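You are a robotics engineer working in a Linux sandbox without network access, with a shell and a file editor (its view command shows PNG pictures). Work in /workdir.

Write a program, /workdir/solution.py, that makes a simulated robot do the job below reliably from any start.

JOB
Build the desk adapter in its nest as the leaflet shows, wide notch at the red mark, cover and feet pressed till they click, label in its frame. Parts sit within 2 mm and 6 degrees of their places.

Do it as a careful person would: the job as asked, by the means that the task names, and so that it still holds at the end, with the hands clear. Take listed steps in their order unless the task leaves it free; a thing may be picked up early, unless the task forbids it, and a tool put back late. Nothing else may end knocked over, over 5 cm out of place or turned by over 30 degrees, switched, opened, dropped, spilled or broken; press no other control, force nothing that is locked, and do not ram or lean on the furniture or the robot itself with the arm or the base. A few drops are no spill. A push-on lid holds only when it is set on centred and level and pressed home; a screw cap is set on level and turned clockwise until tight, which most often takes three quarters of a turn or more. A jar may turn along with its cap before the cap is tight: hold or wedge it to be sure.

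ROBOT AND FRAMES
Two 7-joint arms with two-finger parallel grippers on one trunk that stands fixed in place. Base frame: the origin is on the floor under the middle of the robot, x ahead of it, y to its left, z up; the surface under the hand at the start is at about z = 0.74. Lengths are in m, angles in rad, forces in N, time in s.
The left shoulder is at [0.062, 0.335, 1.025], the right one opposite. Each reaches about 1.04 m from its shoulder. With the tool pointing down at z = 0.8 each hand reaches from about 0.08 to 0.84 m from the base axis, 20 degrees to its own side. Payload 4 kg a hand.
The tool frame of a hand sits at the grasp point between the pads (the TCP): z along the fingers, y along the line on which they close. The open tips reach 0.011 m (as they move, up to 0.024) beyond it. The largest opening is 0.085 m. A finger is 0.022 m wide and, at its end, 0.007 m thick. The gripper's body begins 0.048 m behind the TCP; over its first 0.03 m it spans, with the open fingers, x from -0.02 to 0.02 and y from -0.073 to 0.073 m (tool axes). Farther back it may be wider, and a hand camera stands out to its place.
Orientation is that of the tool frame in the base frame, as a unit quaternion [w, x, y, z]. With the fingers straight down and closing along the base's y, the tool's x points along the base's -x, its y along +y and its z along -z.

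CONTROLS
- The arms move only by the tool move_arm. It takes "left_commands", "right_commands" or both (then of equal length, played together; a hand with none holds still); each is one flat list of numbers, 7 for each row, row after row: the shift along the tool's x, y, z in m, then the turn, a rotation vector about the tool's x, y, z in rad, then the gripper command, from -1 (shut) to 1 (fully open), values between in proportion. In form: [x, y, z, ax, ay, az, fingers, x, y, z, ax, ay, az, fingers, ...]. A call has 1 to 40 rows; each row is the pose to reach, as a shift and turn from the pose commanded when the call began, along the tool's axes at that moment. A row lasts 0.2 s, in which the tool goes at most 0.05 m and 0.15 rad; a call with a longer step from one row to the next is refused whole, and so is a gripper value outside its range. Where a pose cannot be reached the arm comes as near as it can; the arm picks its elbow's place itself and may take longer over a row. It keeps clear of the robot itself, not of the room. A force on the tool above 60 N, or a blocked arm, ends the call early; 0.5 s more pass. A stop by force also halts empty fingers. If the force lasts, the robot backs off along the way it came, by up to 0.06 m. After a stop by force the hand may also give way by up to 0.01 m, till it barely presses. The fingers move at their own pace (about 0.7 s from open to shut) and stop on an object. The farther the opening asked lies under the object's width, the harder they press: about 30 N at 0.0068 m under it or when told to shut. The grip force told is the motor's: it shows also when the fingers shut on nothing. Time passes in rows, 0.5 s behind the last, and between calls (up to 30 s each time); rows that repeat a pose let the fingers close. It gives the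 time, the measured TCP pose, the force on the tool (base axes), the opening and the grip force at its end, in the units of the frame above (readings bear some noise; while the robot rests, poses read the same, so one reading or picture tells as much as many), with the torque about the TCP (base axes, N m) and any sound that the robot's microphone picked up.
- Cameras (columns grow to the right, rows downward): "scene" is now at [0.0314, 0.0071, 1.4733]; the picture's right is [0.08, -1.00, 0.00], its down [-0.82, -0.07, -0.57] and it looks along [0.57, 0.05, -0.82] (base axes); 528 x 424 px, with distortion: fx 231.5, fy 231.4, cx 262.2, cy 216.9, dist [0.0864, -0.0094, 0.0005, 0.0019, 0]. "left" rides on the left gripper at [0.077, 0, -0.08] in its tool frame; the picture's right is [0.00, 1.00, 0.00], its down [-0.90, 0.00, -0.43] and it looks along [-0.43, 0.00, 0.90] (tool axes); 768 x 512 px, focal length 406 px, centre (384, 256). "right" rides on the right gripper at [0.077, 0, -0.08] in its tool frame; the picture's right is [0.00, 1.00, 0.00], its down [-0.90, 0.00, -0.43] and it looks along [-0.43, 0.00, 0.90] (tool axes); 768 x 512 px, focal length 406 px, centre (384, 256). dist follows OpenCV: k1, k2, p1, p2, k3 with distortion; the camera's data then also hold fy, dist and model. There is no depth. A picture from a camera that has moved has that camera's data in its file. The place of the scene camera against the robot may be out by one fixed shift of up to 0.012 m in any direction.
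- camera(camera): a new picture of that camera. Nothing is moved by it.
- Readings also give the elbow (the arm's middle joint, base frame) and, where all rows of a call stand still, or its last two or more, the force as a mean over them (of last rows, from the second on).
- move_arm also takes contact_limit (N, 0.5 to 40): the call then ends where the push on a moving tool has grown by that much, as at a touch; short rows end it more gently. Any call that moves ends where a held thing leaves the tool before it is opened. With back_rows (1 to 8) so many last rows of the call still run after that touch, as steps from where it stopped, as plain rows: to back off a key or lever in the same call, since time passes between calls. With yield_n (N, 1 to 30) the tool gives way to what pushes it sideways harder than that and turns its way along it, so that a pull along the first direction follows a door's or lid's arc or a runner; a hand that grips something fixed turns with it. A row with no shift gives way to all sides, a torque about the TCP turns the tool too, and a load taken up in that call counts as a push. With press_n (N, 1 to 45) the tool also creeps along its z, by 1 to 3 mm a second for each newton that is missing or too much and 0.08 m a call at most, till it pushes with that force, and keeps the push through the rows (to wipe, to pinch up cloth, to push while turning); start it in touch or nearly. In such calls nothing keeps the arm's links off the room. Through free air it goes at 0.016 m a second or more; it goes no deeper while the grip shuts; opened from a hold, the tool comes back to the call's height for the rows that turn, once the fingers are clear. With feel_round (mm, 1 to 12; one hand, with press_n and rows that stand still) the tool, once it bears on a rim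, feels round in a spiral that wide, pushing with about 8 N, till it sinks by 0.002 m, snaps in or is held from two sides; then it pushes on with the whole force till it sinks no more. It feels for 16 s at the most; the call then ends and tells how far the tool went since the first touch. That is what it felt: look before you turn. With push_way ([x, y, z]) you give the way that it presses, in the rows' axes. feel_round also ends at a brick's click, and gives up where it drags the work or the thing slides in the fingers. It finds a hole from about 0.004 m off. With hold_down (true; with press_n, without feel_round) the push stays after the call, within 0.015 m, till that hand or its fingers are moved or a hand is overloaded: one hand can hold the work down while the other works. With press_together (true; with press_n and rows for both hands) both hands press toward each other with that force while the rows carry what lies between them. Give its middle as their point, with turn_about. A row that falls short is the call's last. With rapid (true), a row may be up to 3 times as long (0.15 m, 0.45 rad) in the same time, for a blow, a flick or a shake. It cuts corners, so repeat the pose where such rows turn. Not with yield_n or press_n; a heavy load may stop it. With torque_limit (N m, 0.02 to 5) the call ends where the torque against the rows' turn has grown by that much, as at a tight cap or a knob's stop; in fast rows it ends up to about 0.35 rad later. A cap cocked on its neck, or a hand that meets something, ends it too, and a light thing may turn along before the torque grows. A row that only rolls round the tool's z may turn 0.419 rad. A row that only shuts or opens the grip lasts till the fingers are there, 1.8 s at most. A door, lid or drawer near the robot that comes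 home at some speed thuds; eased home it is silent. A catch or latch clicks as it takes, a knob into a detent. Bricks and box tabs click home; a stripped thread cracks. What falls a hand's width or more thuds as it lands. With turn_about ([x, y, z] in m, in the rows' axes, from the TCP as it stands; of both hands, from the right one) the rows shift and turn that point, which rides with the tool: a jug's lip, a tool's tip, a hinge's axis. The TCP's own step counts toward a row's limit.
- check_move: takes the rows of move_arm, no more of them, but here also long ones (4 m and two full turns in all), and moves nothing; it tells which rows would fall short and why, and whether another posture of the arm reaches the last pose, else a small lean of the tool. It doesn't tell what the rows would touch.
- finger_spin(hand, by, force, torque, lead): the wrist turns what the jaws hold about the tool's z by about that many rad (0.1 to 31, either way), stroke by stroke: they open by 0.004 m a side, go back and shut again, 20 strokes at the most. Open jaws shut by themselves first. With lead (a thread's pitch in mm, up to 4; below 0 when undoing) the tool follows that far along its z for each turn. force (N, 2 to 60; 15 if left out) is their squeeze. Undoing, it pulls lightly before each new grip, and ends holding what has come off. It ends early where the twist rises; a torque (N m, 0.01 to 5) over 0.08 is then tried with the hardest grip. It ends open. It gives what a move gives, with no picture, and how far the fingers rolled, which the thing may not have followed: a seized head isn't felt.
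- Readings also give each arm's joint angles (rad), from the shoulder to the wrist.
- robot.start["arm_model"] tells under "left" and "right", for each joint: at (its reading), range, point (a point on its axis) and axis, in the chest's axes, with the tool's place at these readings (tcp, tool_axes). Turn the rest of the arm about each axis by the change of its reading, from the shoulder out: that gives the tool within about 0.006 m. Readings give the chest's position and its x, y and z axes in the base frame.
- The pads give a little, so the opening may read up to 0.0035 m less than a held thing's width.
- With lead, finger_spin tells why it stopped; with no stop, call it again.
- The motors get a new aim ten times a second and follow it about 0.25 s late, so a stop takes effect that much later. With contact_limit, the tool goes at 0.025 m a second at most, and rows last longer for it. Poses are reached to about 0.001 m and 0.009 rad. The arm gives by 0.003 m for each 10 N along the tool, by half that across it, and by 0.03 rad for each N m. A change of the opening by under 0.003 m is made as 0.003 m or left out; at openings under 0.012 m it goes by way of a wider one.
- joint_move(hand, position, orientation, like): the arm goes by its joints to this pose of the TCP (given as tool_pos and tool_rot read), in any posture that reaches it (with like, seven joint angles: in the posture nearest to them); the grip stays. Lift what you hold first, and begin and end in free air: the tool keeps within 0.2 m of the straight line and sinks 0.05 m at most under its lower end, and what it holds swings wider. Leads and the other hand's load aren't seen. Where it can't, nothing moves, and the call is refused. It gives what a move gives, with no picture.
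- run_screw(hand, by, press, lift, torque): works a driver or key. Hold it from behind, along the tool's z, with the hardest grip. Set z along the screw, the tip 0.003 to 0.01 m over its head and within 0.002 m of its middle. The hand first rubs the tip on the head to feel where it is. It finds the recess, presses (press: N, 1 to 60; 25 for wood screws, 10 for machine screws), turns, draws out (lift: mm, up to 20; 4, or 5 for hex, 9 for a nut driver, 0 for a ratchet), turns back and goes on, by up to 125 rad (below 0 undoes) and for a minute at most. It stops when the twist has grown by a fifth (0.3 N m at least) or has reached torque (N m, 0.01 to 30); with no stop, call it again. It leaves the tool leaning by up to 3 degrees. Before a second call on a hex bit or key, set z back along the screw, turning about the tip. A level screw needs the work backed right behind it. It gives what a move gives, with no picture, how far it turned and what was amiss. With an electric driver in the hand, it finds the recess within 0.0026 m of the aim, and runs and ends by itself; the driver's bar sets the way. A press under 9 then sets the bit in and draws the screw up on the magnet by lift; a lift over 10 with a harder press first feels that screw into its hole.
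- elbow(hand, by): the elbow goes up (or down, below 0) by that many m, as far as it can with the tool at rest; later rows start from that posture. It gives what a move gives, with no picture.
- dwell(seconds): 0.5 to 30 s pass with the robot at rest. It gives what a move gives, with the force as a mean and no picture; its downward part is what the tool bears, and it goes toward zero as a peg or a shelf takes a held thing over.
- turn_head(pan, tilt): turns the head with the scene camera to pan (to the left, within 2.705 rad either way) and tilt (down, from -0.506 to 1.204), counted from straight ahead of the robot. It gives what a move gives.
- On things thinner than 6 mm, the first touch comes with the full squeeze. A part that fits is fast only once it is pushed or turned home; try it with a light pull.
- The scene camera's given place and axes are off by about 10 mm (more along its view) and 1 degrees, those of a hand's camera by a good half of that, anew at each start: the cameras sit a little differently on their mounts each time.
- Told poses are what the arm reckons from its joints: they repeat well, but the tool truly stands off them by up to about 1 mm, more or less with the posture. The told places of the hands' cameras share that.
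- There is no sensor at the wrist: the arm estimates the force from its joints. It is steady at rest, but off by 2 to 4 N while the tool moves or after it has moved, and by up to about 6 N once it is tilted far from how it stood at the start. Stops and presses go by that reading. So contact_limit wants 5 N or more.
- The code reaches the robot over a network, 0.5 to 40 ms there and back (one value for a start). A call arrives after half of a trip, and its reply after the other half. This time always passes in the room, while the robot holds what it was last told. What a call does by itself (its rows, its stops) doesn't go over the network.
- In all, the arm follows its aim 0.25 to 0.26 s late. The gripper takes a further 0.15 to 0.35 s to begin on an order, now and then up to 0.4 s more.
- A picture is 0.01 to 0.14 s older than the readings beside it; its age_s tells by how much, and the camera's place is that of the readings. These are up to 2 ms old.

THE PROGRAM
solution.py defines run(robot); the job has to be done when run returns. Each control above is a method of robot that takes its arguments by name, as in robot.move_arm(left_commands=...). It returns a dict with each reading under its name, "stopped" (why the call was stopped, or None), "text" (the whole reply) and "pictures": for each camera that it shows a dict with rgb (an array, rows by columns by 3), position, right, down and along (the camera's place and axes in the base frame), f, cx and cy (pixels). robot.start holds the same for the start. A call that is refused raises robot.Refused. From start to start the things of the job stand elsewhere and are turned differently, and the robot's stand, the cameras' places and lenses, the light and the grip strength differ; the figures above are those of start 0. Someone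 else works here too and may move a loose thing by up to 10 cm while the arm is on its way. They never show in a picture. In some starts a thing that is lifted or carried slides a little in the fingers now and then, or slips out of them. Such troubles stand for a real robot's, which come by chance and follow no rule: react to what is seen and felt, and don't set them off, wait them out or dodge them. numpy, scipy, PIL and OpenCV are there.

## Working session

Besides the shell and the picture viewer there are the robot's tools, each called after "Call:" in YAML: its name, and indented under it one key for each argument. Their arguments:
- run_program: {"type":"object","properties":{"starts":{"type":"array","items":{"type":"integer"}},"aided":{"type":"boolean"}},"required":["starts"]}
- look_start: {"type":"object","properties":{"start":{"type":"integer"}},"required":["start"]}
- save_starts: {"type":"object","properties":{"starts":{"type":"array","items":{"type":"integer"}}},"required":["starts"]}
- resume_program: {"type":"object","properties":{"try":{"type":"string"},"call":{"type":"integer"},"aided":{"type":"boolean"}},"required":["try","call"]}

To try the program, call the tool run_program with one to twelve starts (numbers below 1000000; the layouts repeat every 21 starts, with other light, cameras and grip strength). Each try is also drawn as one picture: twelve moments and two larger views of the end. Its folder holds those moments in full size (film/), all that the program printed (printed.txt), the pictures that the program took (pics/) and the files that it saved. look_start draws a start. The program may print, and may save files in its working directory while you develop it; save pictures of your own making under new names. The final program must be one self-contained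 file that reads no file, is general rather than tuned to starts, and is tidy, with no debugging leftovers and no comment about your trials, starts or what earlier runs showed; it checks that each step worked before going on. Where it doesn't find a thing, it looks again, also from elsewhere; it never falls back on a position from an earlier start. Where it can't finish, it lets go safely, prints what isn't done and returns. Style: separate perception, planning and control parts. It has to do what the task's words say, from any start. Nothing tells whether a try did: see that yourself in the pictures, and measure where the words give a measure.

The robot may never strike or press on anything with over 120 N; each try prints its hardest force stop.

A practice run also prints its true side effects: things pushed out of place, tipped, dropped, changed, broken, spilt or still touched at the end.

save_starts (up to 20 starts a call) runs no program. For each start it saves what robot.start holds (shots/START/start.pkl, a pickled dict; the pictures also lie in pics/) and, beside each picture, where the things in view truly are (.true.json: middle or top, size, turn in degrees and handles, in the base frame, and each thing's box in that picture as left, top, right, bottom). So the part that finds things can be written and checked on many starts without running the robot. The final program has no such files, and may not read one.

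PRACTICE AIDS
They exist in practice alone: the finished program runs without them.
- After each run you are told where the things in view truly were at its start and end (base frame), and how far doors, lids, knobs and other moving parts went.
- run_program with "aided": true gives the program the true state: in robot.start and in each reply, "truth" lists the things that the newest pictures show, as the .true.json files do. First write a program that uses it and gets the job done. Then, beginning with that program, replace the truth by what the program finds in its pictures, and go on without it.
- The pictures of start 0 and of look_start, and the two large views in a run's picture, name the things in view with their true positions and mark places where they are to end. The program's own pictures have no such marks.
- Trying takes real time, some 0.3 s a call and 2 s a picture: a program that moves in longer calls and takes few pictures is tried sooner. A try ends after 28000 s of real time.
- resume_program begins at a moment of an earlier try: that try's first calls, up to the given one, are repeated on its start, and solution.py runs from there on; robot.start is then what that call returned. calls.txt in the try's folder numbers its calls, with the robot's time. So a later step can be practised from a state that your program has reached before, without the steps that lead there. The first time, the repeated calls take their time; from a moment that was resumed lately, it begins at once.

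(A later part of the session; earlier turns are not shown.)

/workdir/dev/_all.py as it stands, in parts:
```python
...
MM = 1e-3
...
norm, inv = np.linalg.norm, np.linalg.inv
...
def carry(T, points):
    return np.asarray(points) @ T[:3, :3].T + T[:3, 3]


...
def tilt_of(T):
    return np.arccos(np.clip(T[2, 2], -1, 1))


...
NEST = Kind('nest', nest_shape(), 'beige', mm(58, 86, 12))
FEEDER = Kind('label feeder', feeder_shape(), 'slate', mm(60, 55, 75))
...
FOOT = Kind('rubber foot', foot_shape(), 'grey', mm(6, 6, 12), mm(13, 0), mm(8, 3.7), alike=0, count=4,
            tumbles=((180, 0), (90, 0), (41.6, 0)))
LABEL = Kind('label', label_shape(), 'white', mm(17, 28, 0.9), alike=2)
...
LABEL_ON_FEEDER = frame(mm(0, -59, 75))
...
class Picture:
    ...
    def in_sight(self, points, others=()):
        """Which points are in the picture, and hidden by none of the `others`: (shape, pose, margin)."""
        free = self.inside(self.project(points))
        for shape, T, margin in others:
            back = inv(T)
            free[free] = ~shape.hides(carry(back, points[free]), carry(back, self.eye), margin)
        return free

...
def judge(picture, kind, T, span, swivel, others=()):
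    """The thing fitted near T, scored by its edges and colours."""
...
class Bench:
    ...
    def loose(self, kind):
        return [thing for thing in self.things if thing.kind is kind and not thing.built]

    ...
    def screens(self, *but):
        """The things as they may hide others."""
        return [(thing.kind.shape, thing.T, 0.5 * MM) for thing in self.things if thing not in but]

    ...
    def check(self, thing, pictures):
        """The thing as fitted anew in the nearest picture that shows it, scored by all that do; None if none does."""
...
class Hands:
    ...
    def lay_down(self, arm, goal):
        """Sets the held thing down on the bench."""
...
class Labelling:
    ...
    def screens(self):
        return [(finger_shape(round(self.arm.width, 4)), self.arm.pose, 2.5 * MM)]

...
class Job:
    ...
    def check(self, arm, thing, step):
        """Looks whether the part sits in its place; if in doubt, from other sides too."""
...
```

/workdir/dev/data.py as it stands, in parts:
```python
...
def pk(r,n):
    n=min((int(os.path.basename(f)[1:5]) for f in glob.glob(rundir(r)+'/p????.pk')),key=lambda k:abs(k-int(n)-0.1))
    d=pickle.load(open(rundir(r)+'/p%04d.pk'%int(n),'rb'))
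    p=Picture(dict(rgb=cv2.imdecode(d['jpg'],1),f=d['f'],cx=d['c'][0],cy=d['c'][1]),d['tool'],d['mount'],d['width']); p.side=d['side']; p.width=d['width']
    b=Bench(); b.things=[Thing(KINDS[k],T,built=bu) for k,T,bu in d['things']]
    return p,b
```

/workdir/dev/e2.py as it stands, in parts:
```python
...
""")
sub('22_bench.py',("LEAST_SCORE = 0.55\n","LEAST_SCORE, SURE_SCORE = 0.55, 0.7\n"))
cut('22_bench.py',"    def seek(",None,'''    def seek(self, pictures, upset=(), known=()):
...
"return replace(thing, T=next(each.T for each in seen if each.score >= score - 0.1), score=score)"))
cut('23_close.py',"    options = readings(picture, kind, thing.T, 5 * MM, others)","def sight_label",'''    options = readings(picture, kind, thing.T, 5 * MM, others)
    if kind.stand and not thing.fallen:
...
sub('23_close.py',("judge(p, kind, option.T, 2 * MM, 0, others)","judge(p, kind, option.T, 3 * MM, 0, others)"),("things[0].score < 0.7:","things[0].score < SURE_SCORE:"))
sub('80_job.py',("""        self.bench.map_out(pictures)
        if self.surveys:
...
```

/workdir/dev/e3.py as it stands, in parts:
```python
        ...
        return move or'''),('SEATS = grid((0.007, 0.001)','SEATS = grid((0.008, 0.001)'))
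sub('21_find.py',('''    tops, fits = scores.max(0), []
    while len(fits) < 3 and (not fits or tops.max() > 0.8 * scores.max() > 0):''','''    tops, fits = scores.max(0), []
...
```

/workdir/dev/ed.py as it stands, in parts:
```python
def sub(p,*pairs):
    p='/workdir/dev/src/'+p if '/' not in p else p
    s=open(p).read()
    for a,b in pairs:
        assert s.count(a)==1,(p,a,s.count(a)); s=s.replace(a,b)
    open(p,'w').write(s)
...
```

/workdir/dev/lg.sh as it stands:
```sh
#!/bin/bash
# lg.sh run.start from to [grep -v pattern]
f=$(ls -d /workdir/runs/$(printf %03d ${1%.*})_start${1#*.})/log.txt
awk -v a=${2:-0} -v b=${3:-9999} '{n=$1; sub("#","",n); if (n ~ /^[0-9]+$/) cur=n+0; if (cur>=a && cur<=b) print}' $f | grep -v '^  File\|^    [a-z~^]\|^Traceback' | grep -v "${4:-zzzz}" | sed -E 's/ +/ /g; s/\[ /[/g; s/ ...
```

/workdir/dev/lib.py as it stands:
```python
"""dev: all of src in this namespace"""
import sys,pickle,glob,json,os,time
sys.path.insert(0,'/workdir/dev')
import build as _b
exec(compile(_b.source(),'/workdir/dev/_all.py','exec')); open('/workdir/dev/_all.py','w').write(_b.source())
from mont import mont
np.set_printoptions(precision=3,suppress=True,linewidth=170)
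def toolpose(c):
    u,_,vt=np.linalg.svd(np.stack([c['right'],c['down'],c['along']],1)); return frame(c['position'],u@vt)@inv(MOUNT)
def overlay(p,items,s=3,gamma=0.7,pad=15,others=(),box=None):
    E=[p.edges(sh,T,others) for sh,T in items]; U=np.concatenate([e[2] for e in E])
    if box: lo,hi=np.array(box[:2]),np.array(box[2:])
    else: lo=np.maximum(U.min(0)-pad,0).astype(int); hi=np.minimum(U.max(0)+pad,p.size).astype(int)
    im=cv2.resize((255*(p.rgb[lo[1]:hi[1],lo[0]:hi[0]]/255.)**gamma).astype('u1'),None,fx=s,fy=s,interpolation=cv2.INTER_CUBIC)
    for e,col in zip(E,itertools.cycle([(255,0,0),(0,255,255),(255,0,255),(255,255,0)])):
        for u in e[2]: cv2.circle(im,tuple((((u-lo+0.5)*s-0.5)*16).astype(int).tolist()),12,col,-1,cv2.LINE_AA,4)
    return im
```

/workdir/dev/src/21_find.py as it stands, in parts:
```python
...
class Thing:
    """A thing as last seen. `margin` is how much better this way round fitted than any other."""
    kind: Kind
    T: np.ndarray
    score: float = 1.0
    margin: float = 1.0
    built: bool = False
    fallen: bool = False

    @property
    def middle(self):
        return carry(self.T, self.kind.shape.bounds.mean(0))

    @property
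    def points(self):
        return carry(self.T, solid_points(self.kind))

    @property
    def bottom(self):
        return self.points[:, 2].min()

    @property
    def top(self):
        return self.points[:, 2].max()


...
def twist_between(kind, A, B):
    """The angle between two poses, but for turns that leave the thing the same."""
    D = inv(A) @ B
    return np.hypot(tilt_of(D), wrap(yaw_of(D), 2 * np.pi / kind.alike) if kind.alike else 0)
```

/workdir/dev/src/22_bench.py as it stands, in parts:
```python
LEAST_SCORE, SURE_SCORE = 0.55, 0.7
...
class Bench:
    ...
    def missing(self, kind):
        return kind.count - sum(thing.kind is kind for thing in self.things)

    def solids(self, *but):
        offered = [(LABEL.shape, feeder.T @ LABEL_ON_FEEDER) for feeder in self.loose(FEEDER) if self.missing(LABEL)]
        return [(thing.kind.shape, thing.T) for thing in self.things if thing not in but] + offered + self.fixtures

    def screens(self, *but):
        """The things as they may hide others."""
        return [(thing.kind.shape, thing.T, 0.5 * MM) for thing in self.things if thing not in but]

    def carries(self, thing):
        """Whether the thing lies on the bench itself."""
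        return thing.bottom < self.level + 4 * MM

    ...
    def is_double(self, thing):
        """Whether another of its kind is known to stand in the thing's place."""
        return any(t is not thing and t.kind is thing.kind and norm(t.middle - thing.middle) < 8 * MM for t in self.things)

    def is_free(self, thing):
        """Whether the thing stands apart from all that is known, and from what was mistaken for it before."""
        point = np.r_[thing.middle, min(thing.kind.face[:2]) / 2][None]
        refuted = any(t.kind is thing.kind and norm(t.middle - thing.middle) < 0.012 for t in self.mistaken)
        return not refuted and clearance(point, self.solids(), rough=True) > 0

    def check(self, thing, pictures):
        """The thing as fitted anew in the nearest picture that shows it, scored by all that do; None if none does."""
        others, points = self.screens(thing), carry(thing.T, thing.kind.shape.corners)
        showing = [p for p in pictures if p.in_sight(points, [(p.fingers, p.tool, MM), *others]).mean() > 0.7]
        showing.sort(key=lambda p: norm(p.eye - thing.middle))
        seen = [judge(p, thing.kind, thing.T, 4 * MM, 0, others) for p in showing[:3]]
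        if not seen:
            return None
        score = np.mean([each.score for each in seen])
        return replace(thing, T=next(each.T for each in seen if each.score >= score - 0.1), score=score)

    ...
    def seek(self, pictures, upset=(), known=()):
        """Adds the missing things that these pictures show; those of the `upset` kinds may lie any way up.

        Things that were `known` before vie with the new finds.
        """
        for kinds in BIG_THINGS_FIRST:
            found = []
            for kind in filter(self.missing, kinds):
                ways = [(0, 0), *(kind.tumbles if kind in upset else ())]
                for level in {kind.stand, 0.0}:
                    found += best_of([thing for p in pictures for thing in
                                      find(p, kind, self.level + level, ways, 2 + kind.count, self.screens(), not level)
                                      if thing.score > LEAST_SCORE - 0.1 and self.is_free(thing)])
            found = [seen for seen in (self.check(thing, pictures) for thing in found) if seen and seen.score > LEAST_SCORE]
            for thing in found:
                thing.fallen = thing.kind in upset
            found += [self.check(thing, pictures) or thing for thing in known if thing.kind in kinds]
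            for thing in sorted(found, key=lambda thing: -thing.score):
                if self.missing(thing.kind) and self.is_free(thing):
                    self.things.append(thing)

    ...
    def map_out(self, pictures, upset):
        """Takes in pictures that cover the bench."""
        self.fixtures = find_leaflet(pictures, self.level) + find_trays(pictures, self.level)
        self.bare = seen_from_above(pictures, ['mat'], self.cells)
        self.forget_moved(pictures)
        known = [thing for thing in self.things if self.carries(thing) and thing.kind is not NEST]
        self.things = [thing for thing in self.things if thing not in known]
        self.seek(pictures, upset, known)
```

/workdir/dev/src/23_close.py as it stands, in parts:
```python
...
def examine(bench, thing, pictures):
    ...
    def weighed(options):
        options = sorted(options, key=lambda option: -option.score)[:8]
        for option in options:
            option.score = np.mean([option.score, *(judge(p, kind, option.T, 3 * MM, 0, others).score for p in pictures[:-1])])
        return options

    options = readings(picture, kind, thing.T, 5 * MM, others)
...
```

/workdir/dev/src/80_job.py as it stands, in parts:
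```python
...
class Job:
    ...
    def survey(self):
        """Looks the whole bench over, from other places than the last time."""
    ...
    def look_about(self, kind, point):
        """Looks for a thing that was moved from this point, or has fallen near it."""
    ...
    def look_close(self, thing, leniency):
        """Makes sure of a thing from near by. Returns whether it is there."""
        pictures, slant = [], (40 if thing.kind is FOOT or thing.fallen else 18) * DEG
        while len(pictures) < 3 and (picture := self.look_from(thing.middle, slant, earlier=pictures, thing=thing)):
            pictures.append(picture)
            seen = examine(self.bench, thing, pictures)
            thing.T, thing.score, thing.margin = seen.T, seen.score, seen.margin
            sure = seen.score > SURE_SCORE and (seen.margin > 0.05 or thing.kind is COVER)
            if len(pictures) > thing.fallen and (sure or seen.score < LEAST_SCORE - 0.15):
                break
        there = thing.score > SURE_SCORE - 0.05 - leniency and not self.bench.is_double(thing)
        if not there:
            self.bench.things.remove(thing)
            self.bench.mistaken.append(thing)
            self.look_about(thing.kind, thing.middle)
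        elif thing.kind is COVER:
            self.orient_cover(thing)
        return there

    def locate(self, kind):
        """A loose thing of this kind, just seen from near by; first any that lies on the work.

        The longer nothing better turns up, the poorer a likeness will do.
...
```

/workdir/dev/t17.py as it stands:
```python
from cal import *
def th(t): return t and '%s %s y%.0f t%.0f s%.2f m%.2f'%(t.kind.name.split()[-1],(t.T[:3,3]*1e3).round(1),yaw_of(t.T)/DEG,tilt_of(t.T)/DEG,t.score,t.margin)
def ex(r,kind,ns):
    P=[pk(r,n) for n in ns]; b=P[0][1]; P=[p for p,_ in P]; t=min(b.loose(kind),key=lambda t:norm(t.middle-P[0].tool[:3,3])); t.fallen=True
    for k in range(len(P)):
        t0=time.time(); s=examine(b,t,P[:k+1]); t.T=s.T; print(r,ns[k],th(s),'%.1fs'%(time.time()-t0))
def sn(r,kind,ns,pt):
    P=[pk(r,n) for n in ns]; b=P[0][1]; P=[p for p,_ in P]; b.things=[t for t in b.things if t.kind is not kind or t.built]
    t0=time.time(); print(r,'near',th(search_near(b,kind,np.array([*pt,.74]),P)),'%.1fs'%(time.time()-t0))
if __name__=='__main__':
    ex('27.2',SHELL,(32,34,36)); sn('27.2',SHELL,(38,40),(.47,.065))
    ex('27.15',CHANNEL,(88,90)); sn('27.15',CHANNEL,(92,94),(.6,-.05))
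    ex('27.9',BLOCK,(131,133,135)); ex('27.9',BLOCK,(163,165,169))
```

```bash
cd /workdir/dev; grep -n "STEP" /workdir/runs/033_start75/log.txt | tail -5; W=190 ./lg.sh 33.75 240 520 'probe|TANGLED|miss' | head -90
```

```text
226: 459  1143 === STEP 7 cover
257: 511  1218 === STEP 8 rubber foot
270: 533  1251 === STEP 9 rubber foot
283: 555  1284 === STEP 10 rubber foot
305: 592  1354 === STEP 11 rubber foot
 244 582 close True inlet [506.5 8.1 749.4] y-134 t90 s0.8 m0.00
 244 582 plan ('right', 'relay', 'lean 60/-30 roll -0 head 180 open 16')
 249 606 probe True F [-0.8 3.3 -0.5] end [0.4 -0.7 -2.4]
 251 608 held m0.6 [0.6 0.3 -0.2 -0.0 0.0 0.0] marks 77
 252 609 pick True w 23.9 inlet [506.7 9.2 764.5] y-134 t90 s0.8 m0.00
 #256 {'contact_limit': 5}  touch
 256 616 probe False F [0.8 -0.7 0.5] end [0.4 0.3 0.6]
 264 636 close True inlet [455.3 20.5 763.4] y-56 t180 s0.8 m0.16
 264 636 plan ('right', 'relay', 'lean -30/60 roll 0 head 135 open 16')
 269 663 probe True F [0.8 -0.8 0.9] end [0.7 -0.4 -0.0]
 271 664 held m0.5 [-1.2 -0.0 0.0 0.0 0.8 -0.0] marks 54
 272 666 pick True w 23.9 inlet [456.7 20.6 778.3] y100 t179 s0.8 m0.16
 276 673 probe True F [0. 0.7 3.1] end [0.7 -1.2 0.7]
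 292 699 survey nest [610.0 134.9 740.4] y-90 t0 s0.8 m0.22; pad [709.5 278.6 757.9] y32 t0 s0.9 m1.00; feeder [530.2 388.2 739.1] y-90 t0 s0.8 m0.06; cover [505.1 236.4 739.2] y89 t0 s0.9 m
 299 750 close True inlet [506.8 10.0 749.2] y-135 t90 s0.8 m0.00
 299 750 plan ('right', 'relay', 'lean 60/-30 roll 0 head 180 open 16')
 301 777 TANGLED right [0.4 -0.3 1.0] [-0.12, 1.576, -1.251, 0.768, 0.314, 1.595, 1.838]
 303 779 TANGLED right [0.4 -0.3 1.0] [-0.119, 1.611, -1.236, 0.761, 0.328, 1.578, 1.874]
 304 780 TANGLED right [0.4 -0.3 1.] [-0.099, 1.646, -1.222, 0.723, 0.339, 1.58, 1.909]
 304 780 probe True F [-0.4 1.9 -1.] end [0.7 -0.3 -0.1]
 305 781 TANGLED right [0.4 -0.3 1.] [-0.101, 1.651, -1.223, 0.716, 0.333, 1.59, 1.913]
 306 782 TANGLED right [0.4 -0.3 1.] [-0.101, 1.651, -1.223, 0.716, 0.333, 1.59, 1.913]
 307 782 held m0.6 [0.4 -0.1 -0.1 -0. -0.1 0.0] marks 76
 308 784 TANGLED right [0.4 -0.3 1.0] [-0.105, 1.628, -1.227, 0.728, 0.323, 1.595, 1.895]
 308 784 pick True w 23.9 inlet [506.1 8.2 763.9] y-135 t90 s0.8 m0.00
 #312 {'contact_limit': 5}  touch
 312 791 probe False F [0.2 -1.8 1.1] end [0.3 -0.5 1.1]
 320 810 close True inlet [454.4 19.3 763.2] y-3 t180 s0.8 m0.14
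 320 810 plan ('right', 'relay', 'lean -30/60 roll 0 head -0 open 16')
 325 842 probe True F [-0.6 -2.5 0.2] end [-0.1 -0.8 -0.1]
 327 843 held m0.5 [0.2 0.0 -0.5 0.0 -0.0 -0.0] marks 54
 328 845 pick True w 23.9 inlet [453.4 19.7 779.1] y63 t180 s0.8 m0.14
 331 851 SLID m0.7 [1.8 0. -2.8 -0.0 3.4 0.0] marks 77
 #333 {'contact_limit': 5}  touch
 333 854 probe False F [0.4 -0.8 0.] end [-0.4 -0.8 5.3]
 343 885 close True inlet [469.2 74.4 749.4] y-90 t90 s0.8 m0.01
 343 885 plan ('left', 'relay', 'lean -30/60 roll 0 head -0 open 16')
 348 913 probe True F [-1. 2.8 0.5] end [-0.2 -2.2 1.2]
 350 914 held m0.7 [-1.0 0.0 0.0 0.1 -0.4 -0.2] marks 92
 351 916 pick True w 23.9 inlet [468.2 75.9 764.0] y-90 t90 s0.8 m0.01
 355 925 probe True F [-2.3 -2.4 3.7] end [-0.0 -1.7 3.1]
 361 939 close True inlet [454.8 20. 763.2] y-134 t180 s0.8 m0.05
 361 939 plan ('left', 'relay', 'lean -30/60 roll -0 head -0 open 16')
 365 967 probe True F [-0.1 2.2 0.4] end [-0.3 -1.8 1.1]
 367 968 held m0.7 [0.0 -0. -0.3 0. 0.6 -0.] marks 76
 368 969 pick True w 23.9 inlet [455.0 19.4 777.9] y-105 t179 s0.8 m0.05
 #372 {'contact_limit': 5}  touch
 372 977 probe False F [-1.6 -2. 3.3] end [-0.6 -2.1 3.8]
 378 990 close True inlet [466.7 19.0 746.3] y-92 t90 s0.7 m0.20
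 378 990 plan ('right', 'relay', 'lean -30/60 roll -0 head 135 open 16')
 384 1021 probe True F [0.5 0.8 1.1] end [-0.6 0.3 -0.0]
 386 1023 held m0.6 [-0.5 0.0 -0.1 -0.0 -0.1 0.0] marks 131
 387 1024 TANGLED right [0.3 -0.1 1.2] [0.431, 1.002, -0.93, 1.962, 1.662, 1.148, 0.822]
 387 1024 pick True w 23.9 inlet [466.1 18.9 762.2] y-90 t90 s0.7 m0.20
 388 1028 TANGLED right [0.4 -0.4 0.9] [-0.213, 1.67, -1.497, 1.117, 0.571, 1.408, 1.607]
 390 1030 TANGLED right [0.4 -0.4 0.9] [-0.209, 1.7, -1.477, 1.103, 0.585, 1.398, 1.637]
 #391 {'contact_limit': 5}  touch
 391 1031 TANGLED right [0.4 -0.4 0.9] [-0.209, 1.71, -1.47, 1.101, 0.588, 1.393, 1.648]
 391 1031 probe False F [0. 2.2 1.9] end [0.0 0.5 1.8]
 392 1032 TANGLED right [0.4 -0.4 0.9] [-0.209, 1.71, -1.47, 1.101, 0.588, 1.393, 1.648]
 393 1034 TANGLED right [0.4 -0.4 1.0] [-0.216, 1.632, -1.492, 1.129, 0.539, 1.412, 1.593]
 394 1037 TANGLED right [0.4 -0.4 1.1] [-0.206, 1.41, -1.595, 1.086, 0.401, 1.532, 1.438]
 395 1041 UNFOLD True right [-0.389, 0.138, -0.028, 1.885, 0.003, 1.115, 0.358]
 402 1062 close True inlet [453.8 20.5 739.5] y-136 t0 s0.8 m0.15
 402 1062 plan ('left', 'final', 'lean 0/0 roll -0 head -0 open 16')
 407 1076 probe True F [1.2 0.5 1.] end [1.2 0.7 -0.5]
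 409 1078 held m0.6 [-0.2 0.0 0.0 -0.0 0.0 0.1] marks 168
 410 1079 pick True w 23.9 inlet [454.9 21.3 754.8] y-136 t0 s0.8 m0.15
 412 1082 miss [-1.0 0.8 31.8 0.5 0.3 0.0] lag [-1.0 -1.3 -0.5] k0.9 base [-0.4 0.7 -0.0]
 414 1083 miss [-0.5 -0. 21.9 0.1 0.1 -0.0] lag [-1.3 -1.8 -0.5] k0.9 base [-0.5 0.7 -0.0]
 415 1087 probe True F [-1.1 -0.3 3.9] end [0.9 1.8 1.9]
 416 1087 miss [-0.3 0. -0.4 0.2 0.1 0.0] lag [-0.8 -1.8 -2.1] k0.8 base [-0.5 0.7 -0.0]
 418 1090 set_in True click False
 420 1091 inspect True [-0.1 -0.0 0.0 -0.0 0. -0.3] m0.6 free [-0.3 1.5 2.0 1.1 0.5 -0.7] m0.7 tint 0.97/26
 420 1091 === STEP 5 thermal pad
 422 1093 close True pad [708.5 278.5 757.5] y32 t0 s0.8 m1.00
 422 1093 plan ('left', 'final', 'lean 0/-0 roll -0 head -90 open 16')
 426 1098 probe True F [0.6 2. 1.4] end [0.4 1.5 1.1]
 429 1101 held m0.5 [-0.2 0. -0.0 0.0 -0.0 -0.1] marks 44
 430 1102 pick True w 23.9 pad [707.8 279.1 771.8] y33 t0 s0.8 m1.00
 432 1106 miss [-1.2 1.2 18.3 0.2 0.1 0.1] lag [-1.5 -1.1 -0.5] k1.0 base [-0.4 0.5 0.3]
 434 1108 miss [-0.2 -0.0 10.5 0.2 0.2 -0.3] lag [-1.2 -1.3 -1.0] k0.9 base [-0.5 0.5 0.3]
 435 1110 probe False F [-3.1 0.4 6.5] end [1.6 1.2 5.2]
 436 1110 miss [-0.6 -0.1 2.0 -0.0 0. 0.5] lag [0.2 0.0 0.4] k0.8 base [0.0 0.9 -0.1]
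 438 1114 set_in True click False
 440 1115 inspect True [0.0 -0.5 0.0 -0. 0.0 0.] m0.9 free [-0.5 -0.5 -0.3 0.3 -4.4 -0.0] m0.9 tint 1.00/16
 440 1115 === STEP 6 shield can
 442 1118 close True can [468.3 -44.1 739.2] y43 t0 s0.9 m0.19
 442 1118 plan ('left', 'final', 'lean -0/-0 roll 0 head -90 open 16')
 446 1126 probe True F [-1. 1.9 2.] end [0.7 -0.0 -0.3]
```

View /workdir/runs/033_start75/film.png

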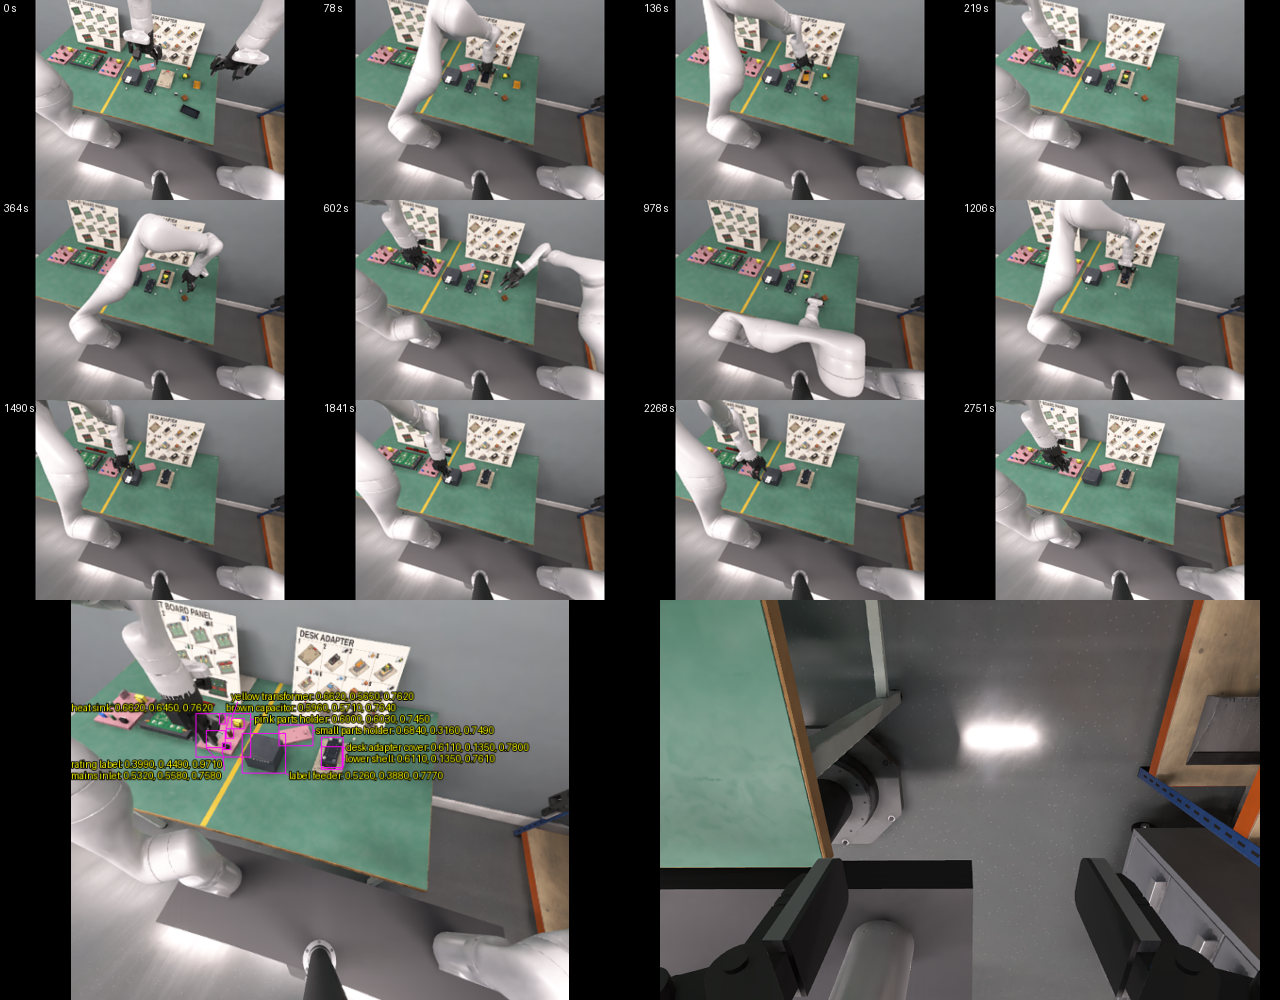

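```bash
cd /workdir/dev; W=170 ./lg.sh 33.75 592 720 | grep -v -E 'TANGLED|miss' | head -60; echo; W=150 ./lg.sh 33.75 150 245 | grep -v -E 'TANGLED|miss|probe' | head -50
```

```text
 592 1354 inspect True [-0.0 0.4 0.8 0. 0. 0.] m0.7 free [-0.2 1.0 2.8 0.5 1.0 -2.0] m0.7 tint 1.00/16
 592 1354 === STEP 11 rubber foot
 601 1376 ABOUT foot [455.5 388.5 807.1] y13 t28 s0.7 m1.00
 601 1376 close False foot [466.7 421.7 741.3] y83 t42 s0.1 m0.02
 607 1415 close True foot [454.8 383.8 809.7] y-112 t56 s0.6 m0.04
 607 1415 plan ('left', 'ROUGH', 'lean 0/0 roll 0 head 0 open 7')
 #611 {'contact_limit': 7}  touch
 611 1441 probe False F [0.2 1.2 2.1] end [-1.3 -1.6 4.5]
 612 1443 pick False w 20.5 foot [455.6 385.8 809.7] y-114 t56 s0.6 m0.04
 619 1459 close True foot [455.1 386.7 809.7] y-109 t56 s0.6 m0.02
 619 1459 plan ('left', 'ROUGH', 'lean -0/-0 roll -0 head -0 open 7')
 #623 {'contact_limit': 7}  touch
 623 1486 probe False F [-1.1 -0.2 1.6] end [0.7 -0.2 5.3]
 624 1488 pick False w 20.9 foot [455.9 386.8 809.7] y-109 t56 s0.6 m0.02
 631 1504 close True foot [453.8 393.8 806.7] y87 t50 s0.6 m0.02
 631 1504 plan ('left', 'ROUGH', 'lean -0/-0 roll -0 head -0 open 7')
 #635 {'contact_limit': 7}  touch
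 635 1530 probe False F [1.7 0.7 1.1] end [-0.3 0.6 10.4]
 636 1532 pick False w 21.3 foot [452.7 396.4 806.6] y87 t50 s0.6 m0.02
 642 1549 close True foot [452.8 392.4 806.5] y101 t50 s0.7 m0.02
 642 1549 plan ('left', 'ROUGH', 'lean -0/-0 roll 0 head -0 open 7')
 #646 {'contact_limit': 7}  touch
 646 1576 probe False F [-0.1 0.6 2.4] end [0.0 -0.9 8.4]
 647 1577 pick False w 21.3 foot [450.8 392.1 806.5] y110 t50 s0.7 m0.02
 653 1592 close True foot [454.8 383.5 808.2] y-65 t48 s0.6 m0.02
 653 1592 plan ('left', 'ROUGH', 'lean -0/-0 roll -0 head 0 open 7')
 #657 {'contact_limit': 7}  touch
 657 1616 probe False F [0.3 1.7 1.4] end [-0.2 0.4 5.8]
 658 1618 pick False w 21.7 foot [455.4 383.2 808.2] y-61 t48 s0.6 m0.02
 665 1636 close True foot [453.4 382.1 807.8] y-106 t47 s0.6 m0.02
 665 1636 plan ('left', 'ROUGH', 'lean -8/-8 roll 0 head 0 open 7')
 #669 {'contact_limit': 7}  touch
 669 1662 probe False F [-1.3 1.1 2.] end [0.4 -0.6 9.2]
 670 1664 pick False w 21.7 foot [453.9 386.1 807.7] y-103 t47 s0.6 m0.02
 679 1688 ABOUT foot [458.0 411.5 746.4] y-162 t90 s0.7 m0.00
 679 1688 close False foot [453. 392.5 807.6] y98 t47 s0.6 m0.01
 686 1706 ABOUT foot [460.8 355.5 741.3] y40 t42 s0.7 m0.11
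 686 1706 close False foot [463.9 421.2 741.3] y104 t42 s0.0 m0.03
 694 1720 ABOUT foot [456.4 386.3 804.1] y-47 t20 s0.6 m1.00
 694 1720 close False foot [468.8 357.6 741.3] y91 t42 s0.1 m0.02
 700 1759 close True foot [455.1 392.7 808.5] y-19 t51 s0.6 m0.01
 700 1759 plan ('left', 'ROUGH', 'lean -0/-0 roll 0 head 0 open 7')
 #704 {'contact_limit': 7}  touch
 704 1786 probe False F [-0.9 1.4 2.] end [-0.0 0.8 5.8]
 705 1788 pick False w 21.3 foot [455.1 391.0 808.4] y-22 t51 s0.6 m0.01
 716 1804 survey nest [610.1 135.4 739.9] y-90 t0 s0.8 m0.22; foot [454.1 394.4 808.4] y-7 t51 s0.6 m0.01; feeder [529.5 388.6 738.6] y-90 t0 s0.8 m0.06

 157 302 close True inlet [529.5 29.1 751.7] y3 t90 s0.8 m0.12
 157 302 plan ('left', 'relay', 'lean -30/60 roll 0 head -0 open 16')
 164 331 held m0.7 [-1.3 1.6 0.5 -0.0 0.3 -0.0] marks 47
 165 332 pick True w 16.7 inlet [528.5 28.0 766.4] y4 t90 s0.8 m0.12
 #169 {'contact_limit': 5}  touch
 173 353 UNFOLD True left [-0.349, 0.141, 0.016, 1.88, -0.003, 1.122, 0.363]
 179 372 close True inlet [517.1 -5.8 763.1] y-148 t180 s0.7 m0.03
 179 372 plan ('left', 'relay', 'lean -30/60 roll 0 head -0 open 16')
 185 398 held m0.6 [-1. 0.0 -0.2 0.0 -0.7 -0.0] marks 57
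 186 399 pick True w 23.9 inlet [516.1 -3.8 777.] y159 t179 s0.7 m0.03
 194 423 UNFOLD True left [-0.408, 0.143, -0.051, 1.878, 0.007, 1.122, 0.353]
 200 441 close True inlet [433.8 15.0 749.0] y-90 t90 s0.8 m0.01
 200 441 plan ('left', 'relay', 'lean -40/50 roll 0 head -0 open 6')
 206 467 held m0.6 [-0.9 0.1 0.0 0.0 -0.0 -0.0] marks 87
 207 469 pick True w 23.9 inlet [430.6 15.3 762.8] y-91 t90 s0.8 m0.01
 217 496 UNFOLD True left [-0.398, 0.143, -0.044, 1.881, 0.009, 1.117, 0.351]
 221 508 close True inlet [444.6 14.8 763.2] y22 t180 s0.7 m0.04
 221 508 plan ('right', 'relay', 'lean -30/60 roll -0 head 135 open 16')
 229 544 held m0.3 [-1.2 0.0 0.0 -0.0 0.4 0.0] marks 54
 230 545 pick True w 23.9 inlet [446.8 14.7 778.1] y173 t180 s0.7 m0.04
 238 562 UNFOLD True right [-0.394, 0.141, -0.031, 1.88, 0.002, 1.122, 0.363]
 244 582 close True inlet [506.5 8.1 749.4] y-134 t90 s0.8 m0.00
 244 582 plan ('right', 'relay', 'lean 60/-30 roll -0 head 180 open 16')
```

```bash
cd /workdir/dev; ls /workdir/runs/033_start75/p0{59,60}*.pk; python pm.py 33.75 594 598 600 603 -s 0.62 -c 2; cat pm.py
```

```text
/workdir/runs/033_start75/p0592.pk
/workdir/runs/033_start75/p0595.pk
/workdir/runs/033_start75/p0597.pk
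/workdir/runs/033_start75/p0599.pk
/workdir/runs/033_start75/p0601.pk
/workdir/runs/033_start75/p0603.pk
/workdir/runs/033_start75/p0605.pk
/workdir/runs/033_start75/p0607.pk
/workdir/runs/033_start75/p0609.pk
"""pm.py run n n n [-b x0,y0,x1,y1] [-s scale] [-c cols]: montage of saved pictures"""
import pickle,cv2,numpy as np,glob,sys
a=sys.argv[1:]; o={}
while len(a)>3 and a[-2].startswith('-'): o[a[-2]]=a[-1]; a=a[:-2]
r,_,s=a[0].partition('.'); d=glob.glob('/workdir/runs/%03d_start%s'%(int(r),s or '*'))[0]
x0,y0,x1,y1=eval(o.get('-b','0,0,768,512')); c=int(o.get('-c',3)); ims=[]
for n in a[1:]:
    im=cv2.imdecode(pickle.load(open(d+'/p%04d.pk'%int(n),'rb'))['jpg'],1)[y0:y1,x0:x1,::-1]
    im=cv2.resize((255*(im/255.)**float(o.get('-g',.8))).astype('u1'),None,fx=float(o.get('-s',1)),fy=float(o.get('-s',1)),interpolation=cv2.INTER_CUBIC)
    ims.append(cv2.putText(im,n,(4,16),0,.5,(0,255,255),1))
c=min(c,len(ims)); ims+=[ims[0]*0]*(-len(ims)%c)
cv2.imwrite('/workdir/dev/v.png',np.vstack([np.hstack(ims[k:k+c]) for k in range(0,len(ims),c)]))Traceback (most recent call last):
  File "/workdir/dev/pm.py", line 8, in <module>
    im=cv2.imdecode(pickle.load(open(d+'/p%04d.pk'%int(n),'rb'))['jpg'],1)[y0:y1,x0:x1,::-1]
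                                ~~~~^^^^^^^^^^^^^^^^^^^^^^^^^^^
FileNotFoundError: [Errno 2] No such file or directory: '/workdir/runs/033_start75/p0594.pk'
```

```bash
cd /workdir/dev; python pm.py 33.75 595 597 599 603 -s 0.7 -c 2; grep -n survey /workdir/runs/033_start75/log.txt | head -2 | cut -c1-700
```

```text
3:  14    26 survey nest [610.48 135.77 739.22] y-90 t0 s0.87 m0.22; feeder [529.64 388.3  738.74] y-90 t0 s0.85 m0.10; cover [505.09 236.67 739.38] y89 t0 s0.92 m0.00; shell [373.08 -96.83 739.58] y169 t0 s0.88 m0.12; board [675.93 -10.42 740.25] y-144 t0 s0.85 m0.30; channel [ 622.29 -113.16  739.57] y92 t0 s0.76 m1.00; pad [709.11 278.98 757.97] y32 t0 s0.93 m1.00; can [468.19 -44.27 739.97] y43 t0 s0.88 m0.18; inlet [486.15  24.5  739.97] y98 t0 s0.87 m0.34; foot [590.27 280.44 739.95] y1 t0 s0.85 m1.00; foot [445.31 175.36 739.96] y-0 t0 s0.85 m1.00; foot [730.65  66.74 739.97] y-0 t0 s0.84 m1.00; foot [429.7  403.02 739.95] y-0 t0 s0.82 m1.00; block [764.74 -25.77 739.98] y-69 t0 s0.78
141: 292   699 survey nest [610.04 134.92 740.41] y-90 t0 s0.87 m0.22; pad [709.5  278.66 757.91] y32 t0 s0.93 m1.00; feeder [530.28 388.22 739.17] y-90 t0 s0.88 m0.06; cover [505.1  236.43 739.22] y89 t0 s0.90 m0.00; can [467.93 -44.39 739.87] y42 t0 s0.85 m0.18; inlet [523.27  -7.35 749.64] y45 t90 s0.87 m0.16; foot [590.23 280.2  739.96] y-1 t0 s0.86 m0.14; foot [444.99 175.2  739.93] y-0 t0 s0.83 m0.01; foot [425.24 400.9  739.95] y1 t0 s0.82 m1.00; foot [458.6  432.79 740.  ] y-0 t0 s0.69 m0.21
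```

View /workdir/dev/v.png

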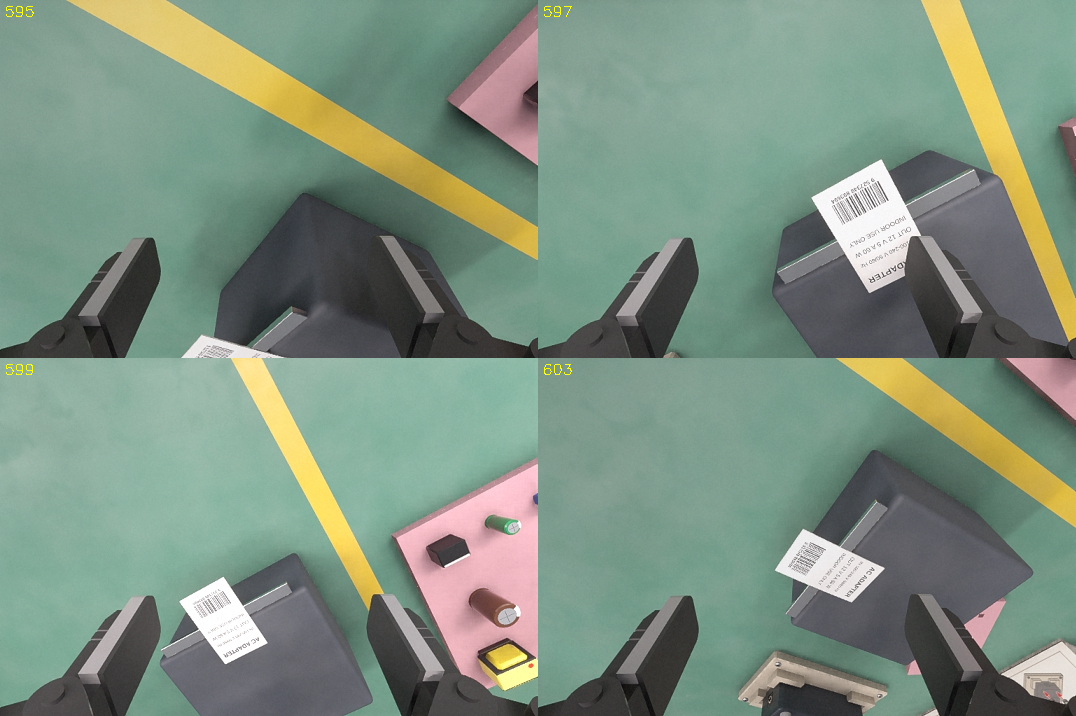

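```bash
cd /workdir/dev; ls /workdir/runs/033_start75/p02[789]*.pk | xargs -n1 basename | tr '\n' ' '; cat cal.py | head -30; cat > t21.py <<'EOF'
from t17 import *
ns=[int(a) for a in sys.argv[2:]]
P=[pk(sys.argv[1],n) for n in ns]; b=P[0][1]; P=[p for p,_ in P]
for t in b.loose(FOOT):
    print(th(t),'->',th(b.check(t,P)))
    for n,p in zip(ns,P):
        if p.in_sight(carry(t.T,t.kind.shape.corners),[(p.fingers,p.tool,MM),*b.screens(t)]).mean()>0.7: print('    ',n,'d%.2f'%norm(p.eye-t.middle),th(judge(p,FOOT,t.T,4*MM,0,b.screens(t))))
EOF
```

```text
p0271.pk p0274.pk p0281.pk p0283.pk p0285.pk p0287.pk p0290.pk p0292.pk p0294.pk p0296.pk p0299.pk from data import *
def ortho(T):
    u,_,vt=np.linalg.svd(T[:3,:3]); return frame(T[:3,3],u@vt)
def nestpics(run,ns):
    """pictures moved into the nest's frame, with screens in that frame"""
    out=[]
    for n in ns:
        p,b=pk(run,n); N=b.the(NEST)
        for t in b.things: t.T=ortho(t.T)
        for _ in range(2): sight_nest(b,p)
        X=inv(N.T); p.pose=X@p.pose; p.tool=X@p.tool
        for t in b.things: t.T=X@t.T
        p.b=b; p.n=n; out.append(p)
    return out
def scr(p,kind): return [(t.kind.shape,t.T,0.0007) for t in p.b.things if not(t.kind is kind) and t.kind is not NEST and norm(t.T[:2,3])<0.1]+[(NEST.shape,np.eye(4),0.0005)]
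def pfit(make,par,free,views,iters=(4,3,2,2),slack=(2e-3,2e-3,2e-3,.02,.02,.03),psig=1.0,verbose=True):
    """views: list of groups [T,[(picture,others)],slack]; shared params"""
    par=dict(par); p0=dict(par); G=len(views); K=len(free); T0=[v[0].copy() for v in views]
    for reach in iters:
        sh=make(**par); shs=[make(**{**par,k:par[k]+1e-3}) for k in free]; rows=[]; owner=[]
        for g,v in enumerate(views):
            T=v[0]; f=Fit.__new__(Fit); f.T=T
            for p,o in v[1]:
                A,off,st,idx=f.measure(sh,p,reach,o,frame(T[:3,3]))
                _,pts,uv,nm=p.edges(sh,T,o); eye=carry(inv(T),p.eye)
                B=np.zeros((len(A),6*G+K)); B[:,6*g:6*g+6]=A
                for j,s2 in enumerate(shs):
                    B[:,6*G+j]=((p.project(carry(T,s2.seen_from(eye)[0][idx]))-uv)*nm).sum(1)/1e-3
                rows.append((B,off,st)); owner+=[g]*len(A)
        A,off,st=(np.concatenate(x) for x in zip(*rows))
```

```bash
cd /workdir/dev; python t21.py 33.75 281 283 285 287 290 292; grep -n -A16 'def pk' data.py; python pm.py 33.75 281 287 -s 0.7 -c 2
```

```text
foot [590.3 280.4 740. ] y1 t0 s1.00 m1.00 -> foot [590.2 280.2 739.9] y-0 t0 s0.86 m1.00
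     281 d0.45 foot [590.4 280.5 739.9] y1 t0 s0.90 m1.00
     283 d0.39 foot [590.2 280.2 739.9] y-0 t0 s0.85 m1.00
     285 d0.45 foot [590.3 280.4 739.9] y1 t0 s0.84 m1.00
foot [732.9  66.8 740. ] y0 t0 s1.00 m1.00 -> foot [730.3  66.6 740. ] y0 t0 s0.57 m1.00
     281 d0.51 foot [730.1  66.8 740. ] y1 t0 s0.00 m1.00
     283 d0.51 foot [730.6  66.1 740. ] y0 t0 s0.85 m1.00
     287 d0.37 foot [730.3  66.6 740. ] y0 t0 s0.84 m1.00
foot [429.7 403.  739.9] y-0 t0 s1.00 m1.00 -> foot [430.  402.7 739.9] y-1 t0 s0.87 m1.00
     285 d0.48 foot [430.  402.7 739.9] y-1 t0 s0.87 m1.00
foot [445.2 175.1 740. ] y-2 t0 s1.00 m1.00 -> foot [445.  175.2 740. ] y-2 t0 s0.83 m1.00
     285 d0.38 foot [445.  175.2 740. ] y-2 t0 s0.83 m1.00
27:def pk(r,n):
28-    n=min((int(os.path.basename(f)[1:5]) for f in glob.glob(rundir(r)+'/p????.pk')),key=lambda k:abs(k-int(n)-0.1))
29-    d=pickle.load(open(rundir(r)+'/p%04d.pk'%int(n),'rb'))
30-    p=Picture(dict(rgb=cv2.imdecode(d['jpg'],1),f=d['f'],cx=d['c'][0],cy=d['c'][1]),d['tool'],d['mount'],d['width']); p.side=d['side']; p.width=d['width']
31-    b=Bench(); b.things=[Thing(KINDS[k],T,built=bu) for k,T,bu in d['things']]
32-    return p,b
```

View /workdir/dev/v.png

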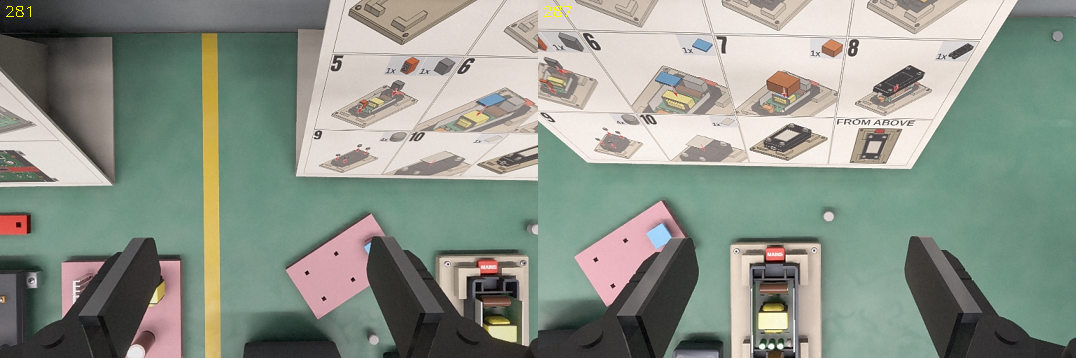

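```bash
cd /workdir/dev; cat > e4.py <<'EOF'
from ed import *
sub('22_bench.py',('''    def solids(self, *but):
        offered = [(LABEL.shape, feeder.T @ LABEL_ON_FEEDER) for feeder in self.loose(FEEDER) if self.missing(LABEL)]
        return [(thing.kind.shape, thing.T) for thing in self.things if thing not in but] + offered + self.fixtures
''','''    def shapes(self, *but):
        """The shapes and poses of the things, with the label as long as it lies on its feeder."""
        offered = [(LABEL.shape, feeder.T @ LABEL_ON_FEEDER) for feeder in self.loose(FEEDER) if self.missing(LABEL)]
        return [(thing.kind.shape, thing.T) for thing in self.things if thing not in but] + offered

    def solids(self, *but):
        return self.shapes(*but) + self.fixtures
'''),('''        return [(thing.kind.shape, thing.T, 0.5 * MM) for thing in self.things if thing not in but]''',
'''        return [(shape, T, 2 * MM if shape is LABEL.shape else 0.5 * MM) for shape, T in self.shapes(*but)]'''),
('''        seen = [judge(p, thing.kind, thing.T, 4 * MM, 0, others) for p in showing[:3]]
        if not seen:
            return None
        score = np.mean([each.score for each in seen])''','''        seen = [each for each in (judge(p, thing.kind, thing.T, 4 * MM, 0, others) for p in showing[:3]) if each.score]
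        if not seen:
            return None
        score = np.median([each.score for each in seen])'''),
('''            found += [self.check(thing, pictures) or thing for thing in known if thing.kind in kinds]
            for thing in sorted(found, key=lambda thing: -thing.score):
                if self.missing(thing.kind) and self.is_free(thing):''','''            perched = [thing for thing in known if thing.kind in kinds and not self.carries(thing)]
            found += [self.check(thing, pictures) or thing for thing in known if thing.kind in kinds and self.carries(thing)]
            for thing in sorted(found + perched, key=lambda thing: -thing.score):
                if self.missing(thing.kind) and (not self.is_double(thing) if thing in perched else self.is_free(thing)):'''),
('known = [thing for thing in self.things if self.carries(thing) and thing.kind is not NEST]','known = [thing for thing in self.things if not thing.built and thing.kind is not NEST]'))
sub('21_find.py',('''    """A thing as last seen. `margin` is how much better this way round fitted than any other."""''',
'''    """A thing as last seen. `margin` is how much better this way round fitted than any other.

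    One that has `fallen` may lie any way up; `laid` is the pose in which a hand laid it on its side.
    """'''),('''    fallen: bool = False
''','''    fallen: bool = False
    laid: np.ndarray = None
'''))
sub('23_close.py',('''            option.score = np.mean([option.score, *(judge(p, kind, option.T, 3 * MM, 0, others).score for p in pictures[:-1])])
''','''            option.score = np.mean([option.score, *(judge(p, kind, option.T, 3 * MM, 0, others).score for p in pictures[:-1])])
            option.score += 0.04 * (thing.laid is not None and twist_between(kind, thing.laid, option.T) < 0.5)
'''))
sub('80_job.py',('''                self.look_about(thing.kind, thing.middle)
        elif not move.final:
            hands.lay_down(arm, move.goal)
            thing.fallen |= tilt_of(move.goal) > 0.3
''','''                self.look_about(thing.kind, thing.middle)
            elif thing.score < SURE_SCORE:
                self.survey()
        elif not move.final:
            hands.lay_down(arm, move.goal)
            thing.laid = thing.T if tilt_of(move.goal) > 0.3 else None
            thing.fallen |= thing.laid is not None
'''))
EOF
python e4.py; for s in 60 62 74 109 45; do echo "== $s"; grep -E 'SLIP|ASIDE|ABOUT|survey|pick False|close False|PRESS|RAKE|ROUGH|NOT SEEN|inspect False' /workdir/runs/033_start$s/log.txt | cut -c1-130; done
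```

```text
== 60
  14    25 survey nest [661.21  85.14 739.38] y-90 t0 s0.87 m0.23; feeder [561.66 369.9  738.97] y-92 t0 s0.85 m0.09; cover [539.5
  53   135 ASIDE
 130   265 ABOUT inlet [456.45 389.21 751.91] y-2 t90 s0.79 m0.01
 130   265 close False inlet [480.97 378.03 746.67] y85 t90 s0.22 m0.01
 136   305 ABOUT inlet [469.99 319.44 763.82] y53 t180 s0.76 m0.02
 136   305 close False inlet [485.09 438.11 749.99] y76 t125 s0.09 m0.02
 144   352 ABOUT inlet [482.1  416.96 749.52] y-91 t90 s0.87 m0.00
 144   352 close False inlet [489.9  311.77 746.66] y88 t90 s0.29 m0.01
 152   403 ABOUT inlet [238.33 409.47 749.55] y-90 t90 s0.60 m0.00
 152   403 close False inlet [498.43 422.09 739.99] y-0 t0 s0.17 m0.04
 162   446 ABOUT 
 162   446 close False inlet [242.55 405.08 727.32] y56 t58 s0.37 m0.03
 177   504 survey nest [660.22  85.61 740.38] y-90 t0 s0.87 m0.23; pad [742.52 192.43 757.9 ] y-4 t0 s0.90 m1.00; feeder [560.55 3
 284   750 SLIP foot [710.04  67.33 791.19] y-180 t0 s0.92 m0.14
 289   760 ABOUT foot [783.68 345.65 739.93] y1 t0 s0.88 m0.06; foot [689.41 354.87 739.97] y-0 t0 s0.87 m0.12; foot [494.86 142.5
 301   816 PRESS True
 449  1082 PRESS False
 454  1092 PRESS False
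 459  1101 PRESS False
== 62
  14    25 survey nest [610.77 -15.56 739.44] y-90 t0 s0.89 m0.19; feeder [ 654.17 -472.24  740.  ] y-0 t0 s0.61 m0.01; shell [458
 167   273 SLIP cover [502.91  71.05 790.45] y-73 t0 s0.90 m1.92
 170   276 ABOUT cover [449.87 112.51 738.69] y-66 t0 s0.92 m0.00
 330   525 ABOUT 
 330   525 close False feeder [ 661.23 -484.6   739.93] y12 t0 s0.15 m0.01
 344   545 survey nest [609.85 -15.16 739.4 ] y-90 t0 s0.89 m0.19; feeder [567.25 285.13 739.12] y3 t0 s0.77 m0.01
 382   626 PRESS False
 387   634 PRESS False
 392   642 PRESS False
== 74
  14    25 survey nest [609.15 134.52 739.45] y-90 t0 s0.84 m0.25; feeder [553.18 416.8  738.68] y-74 t0 s0.81 m0.14; shell [586.5
  60    96 inspect False [-0.02  1.36  2.02  2.94 -0.11 -0.14] m0.89 free [-0.02  1.4   1.99  3.1  -0.09 -0.14] m0.88 tint 0.60/43
  62   100 inspect False [-0.07  1.67  2.19  3.06  0.39 -0.11] m0.83 free [-0.07  1.68  2.18  3.07  0.4  -0.11] m0.83 tint 0.94/29
  66   112 inspect False [-0.26  1.91  2.22  2.94  0.54 -0.14] m0.79 free [-0.26  1.91  2.22  2.94  0.53 -0.15] m0.79 tint 0.93/43
 155   254 ASIDE
 401   757 PRESS False
 406   767 PRESS False
 411   776 PRESS False
== 109
  14    25 survey nest [611.56  86.02 739.09] y-90 t0 s0.87 m0.20; feeder [507.69 371.99 738.93] y-80 t0 s0.79 m0.12; shell [ 610.
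 253   470 pick False w 9.9 foot [718.59  55.79 752.53] y-118 t180 s0.80 m0.05
 266   529 pick False w 24.0 foot [716.9   50.74 752.6 ] y107 t180 s0.79 m0.05
 305   670 SLIP foot [465.61 -10.33 793.78] y25 t163 s0.79 m0.08
 308   674 ABOUT foot [491.74 -10.63 752.11] y117 t180 s0.89 m0.10
 375   837 PRESS True
 427   942 PRESS False
 432   951 PRESS False
 437   960 PRESS False
== 45
  14    25 survey nest [659.41  86.57 739.57] y-90 t0 s0.89 m0.22; feeder [527.07 356.21 739.11] y-79 t0 s0.82 m0.10; cover [487.5
  16    29 plan ('RAKE', 'right', array([ 0.78, -0.21,  0.77]), array([ 0.7 , -0.23,  0.77]))
  24    51 ABOUT shell [ 713.71 -225.58  739.48] y-171 t0 s0.81 m0.10
 174   320 pick False w 74.4 cover [487.47 196.74 739.41] y174 t0 s0.94 m1.79
 178   327 ABOUT cover [395.49 206.9  739.18] y-5 t0 s0.63 m0.00
 232   438 PRESS True
 260   484 PRESS True
 288   534 PRESS True
 355   727 pick False w 6.4 foot [463.99  -9.58 741.47] y-90 t42 s0.79 m0.07
 383   778 PRESS True
 461   922 PRESS False
 466   931 PRESS False
 471   941 PRESS False
```

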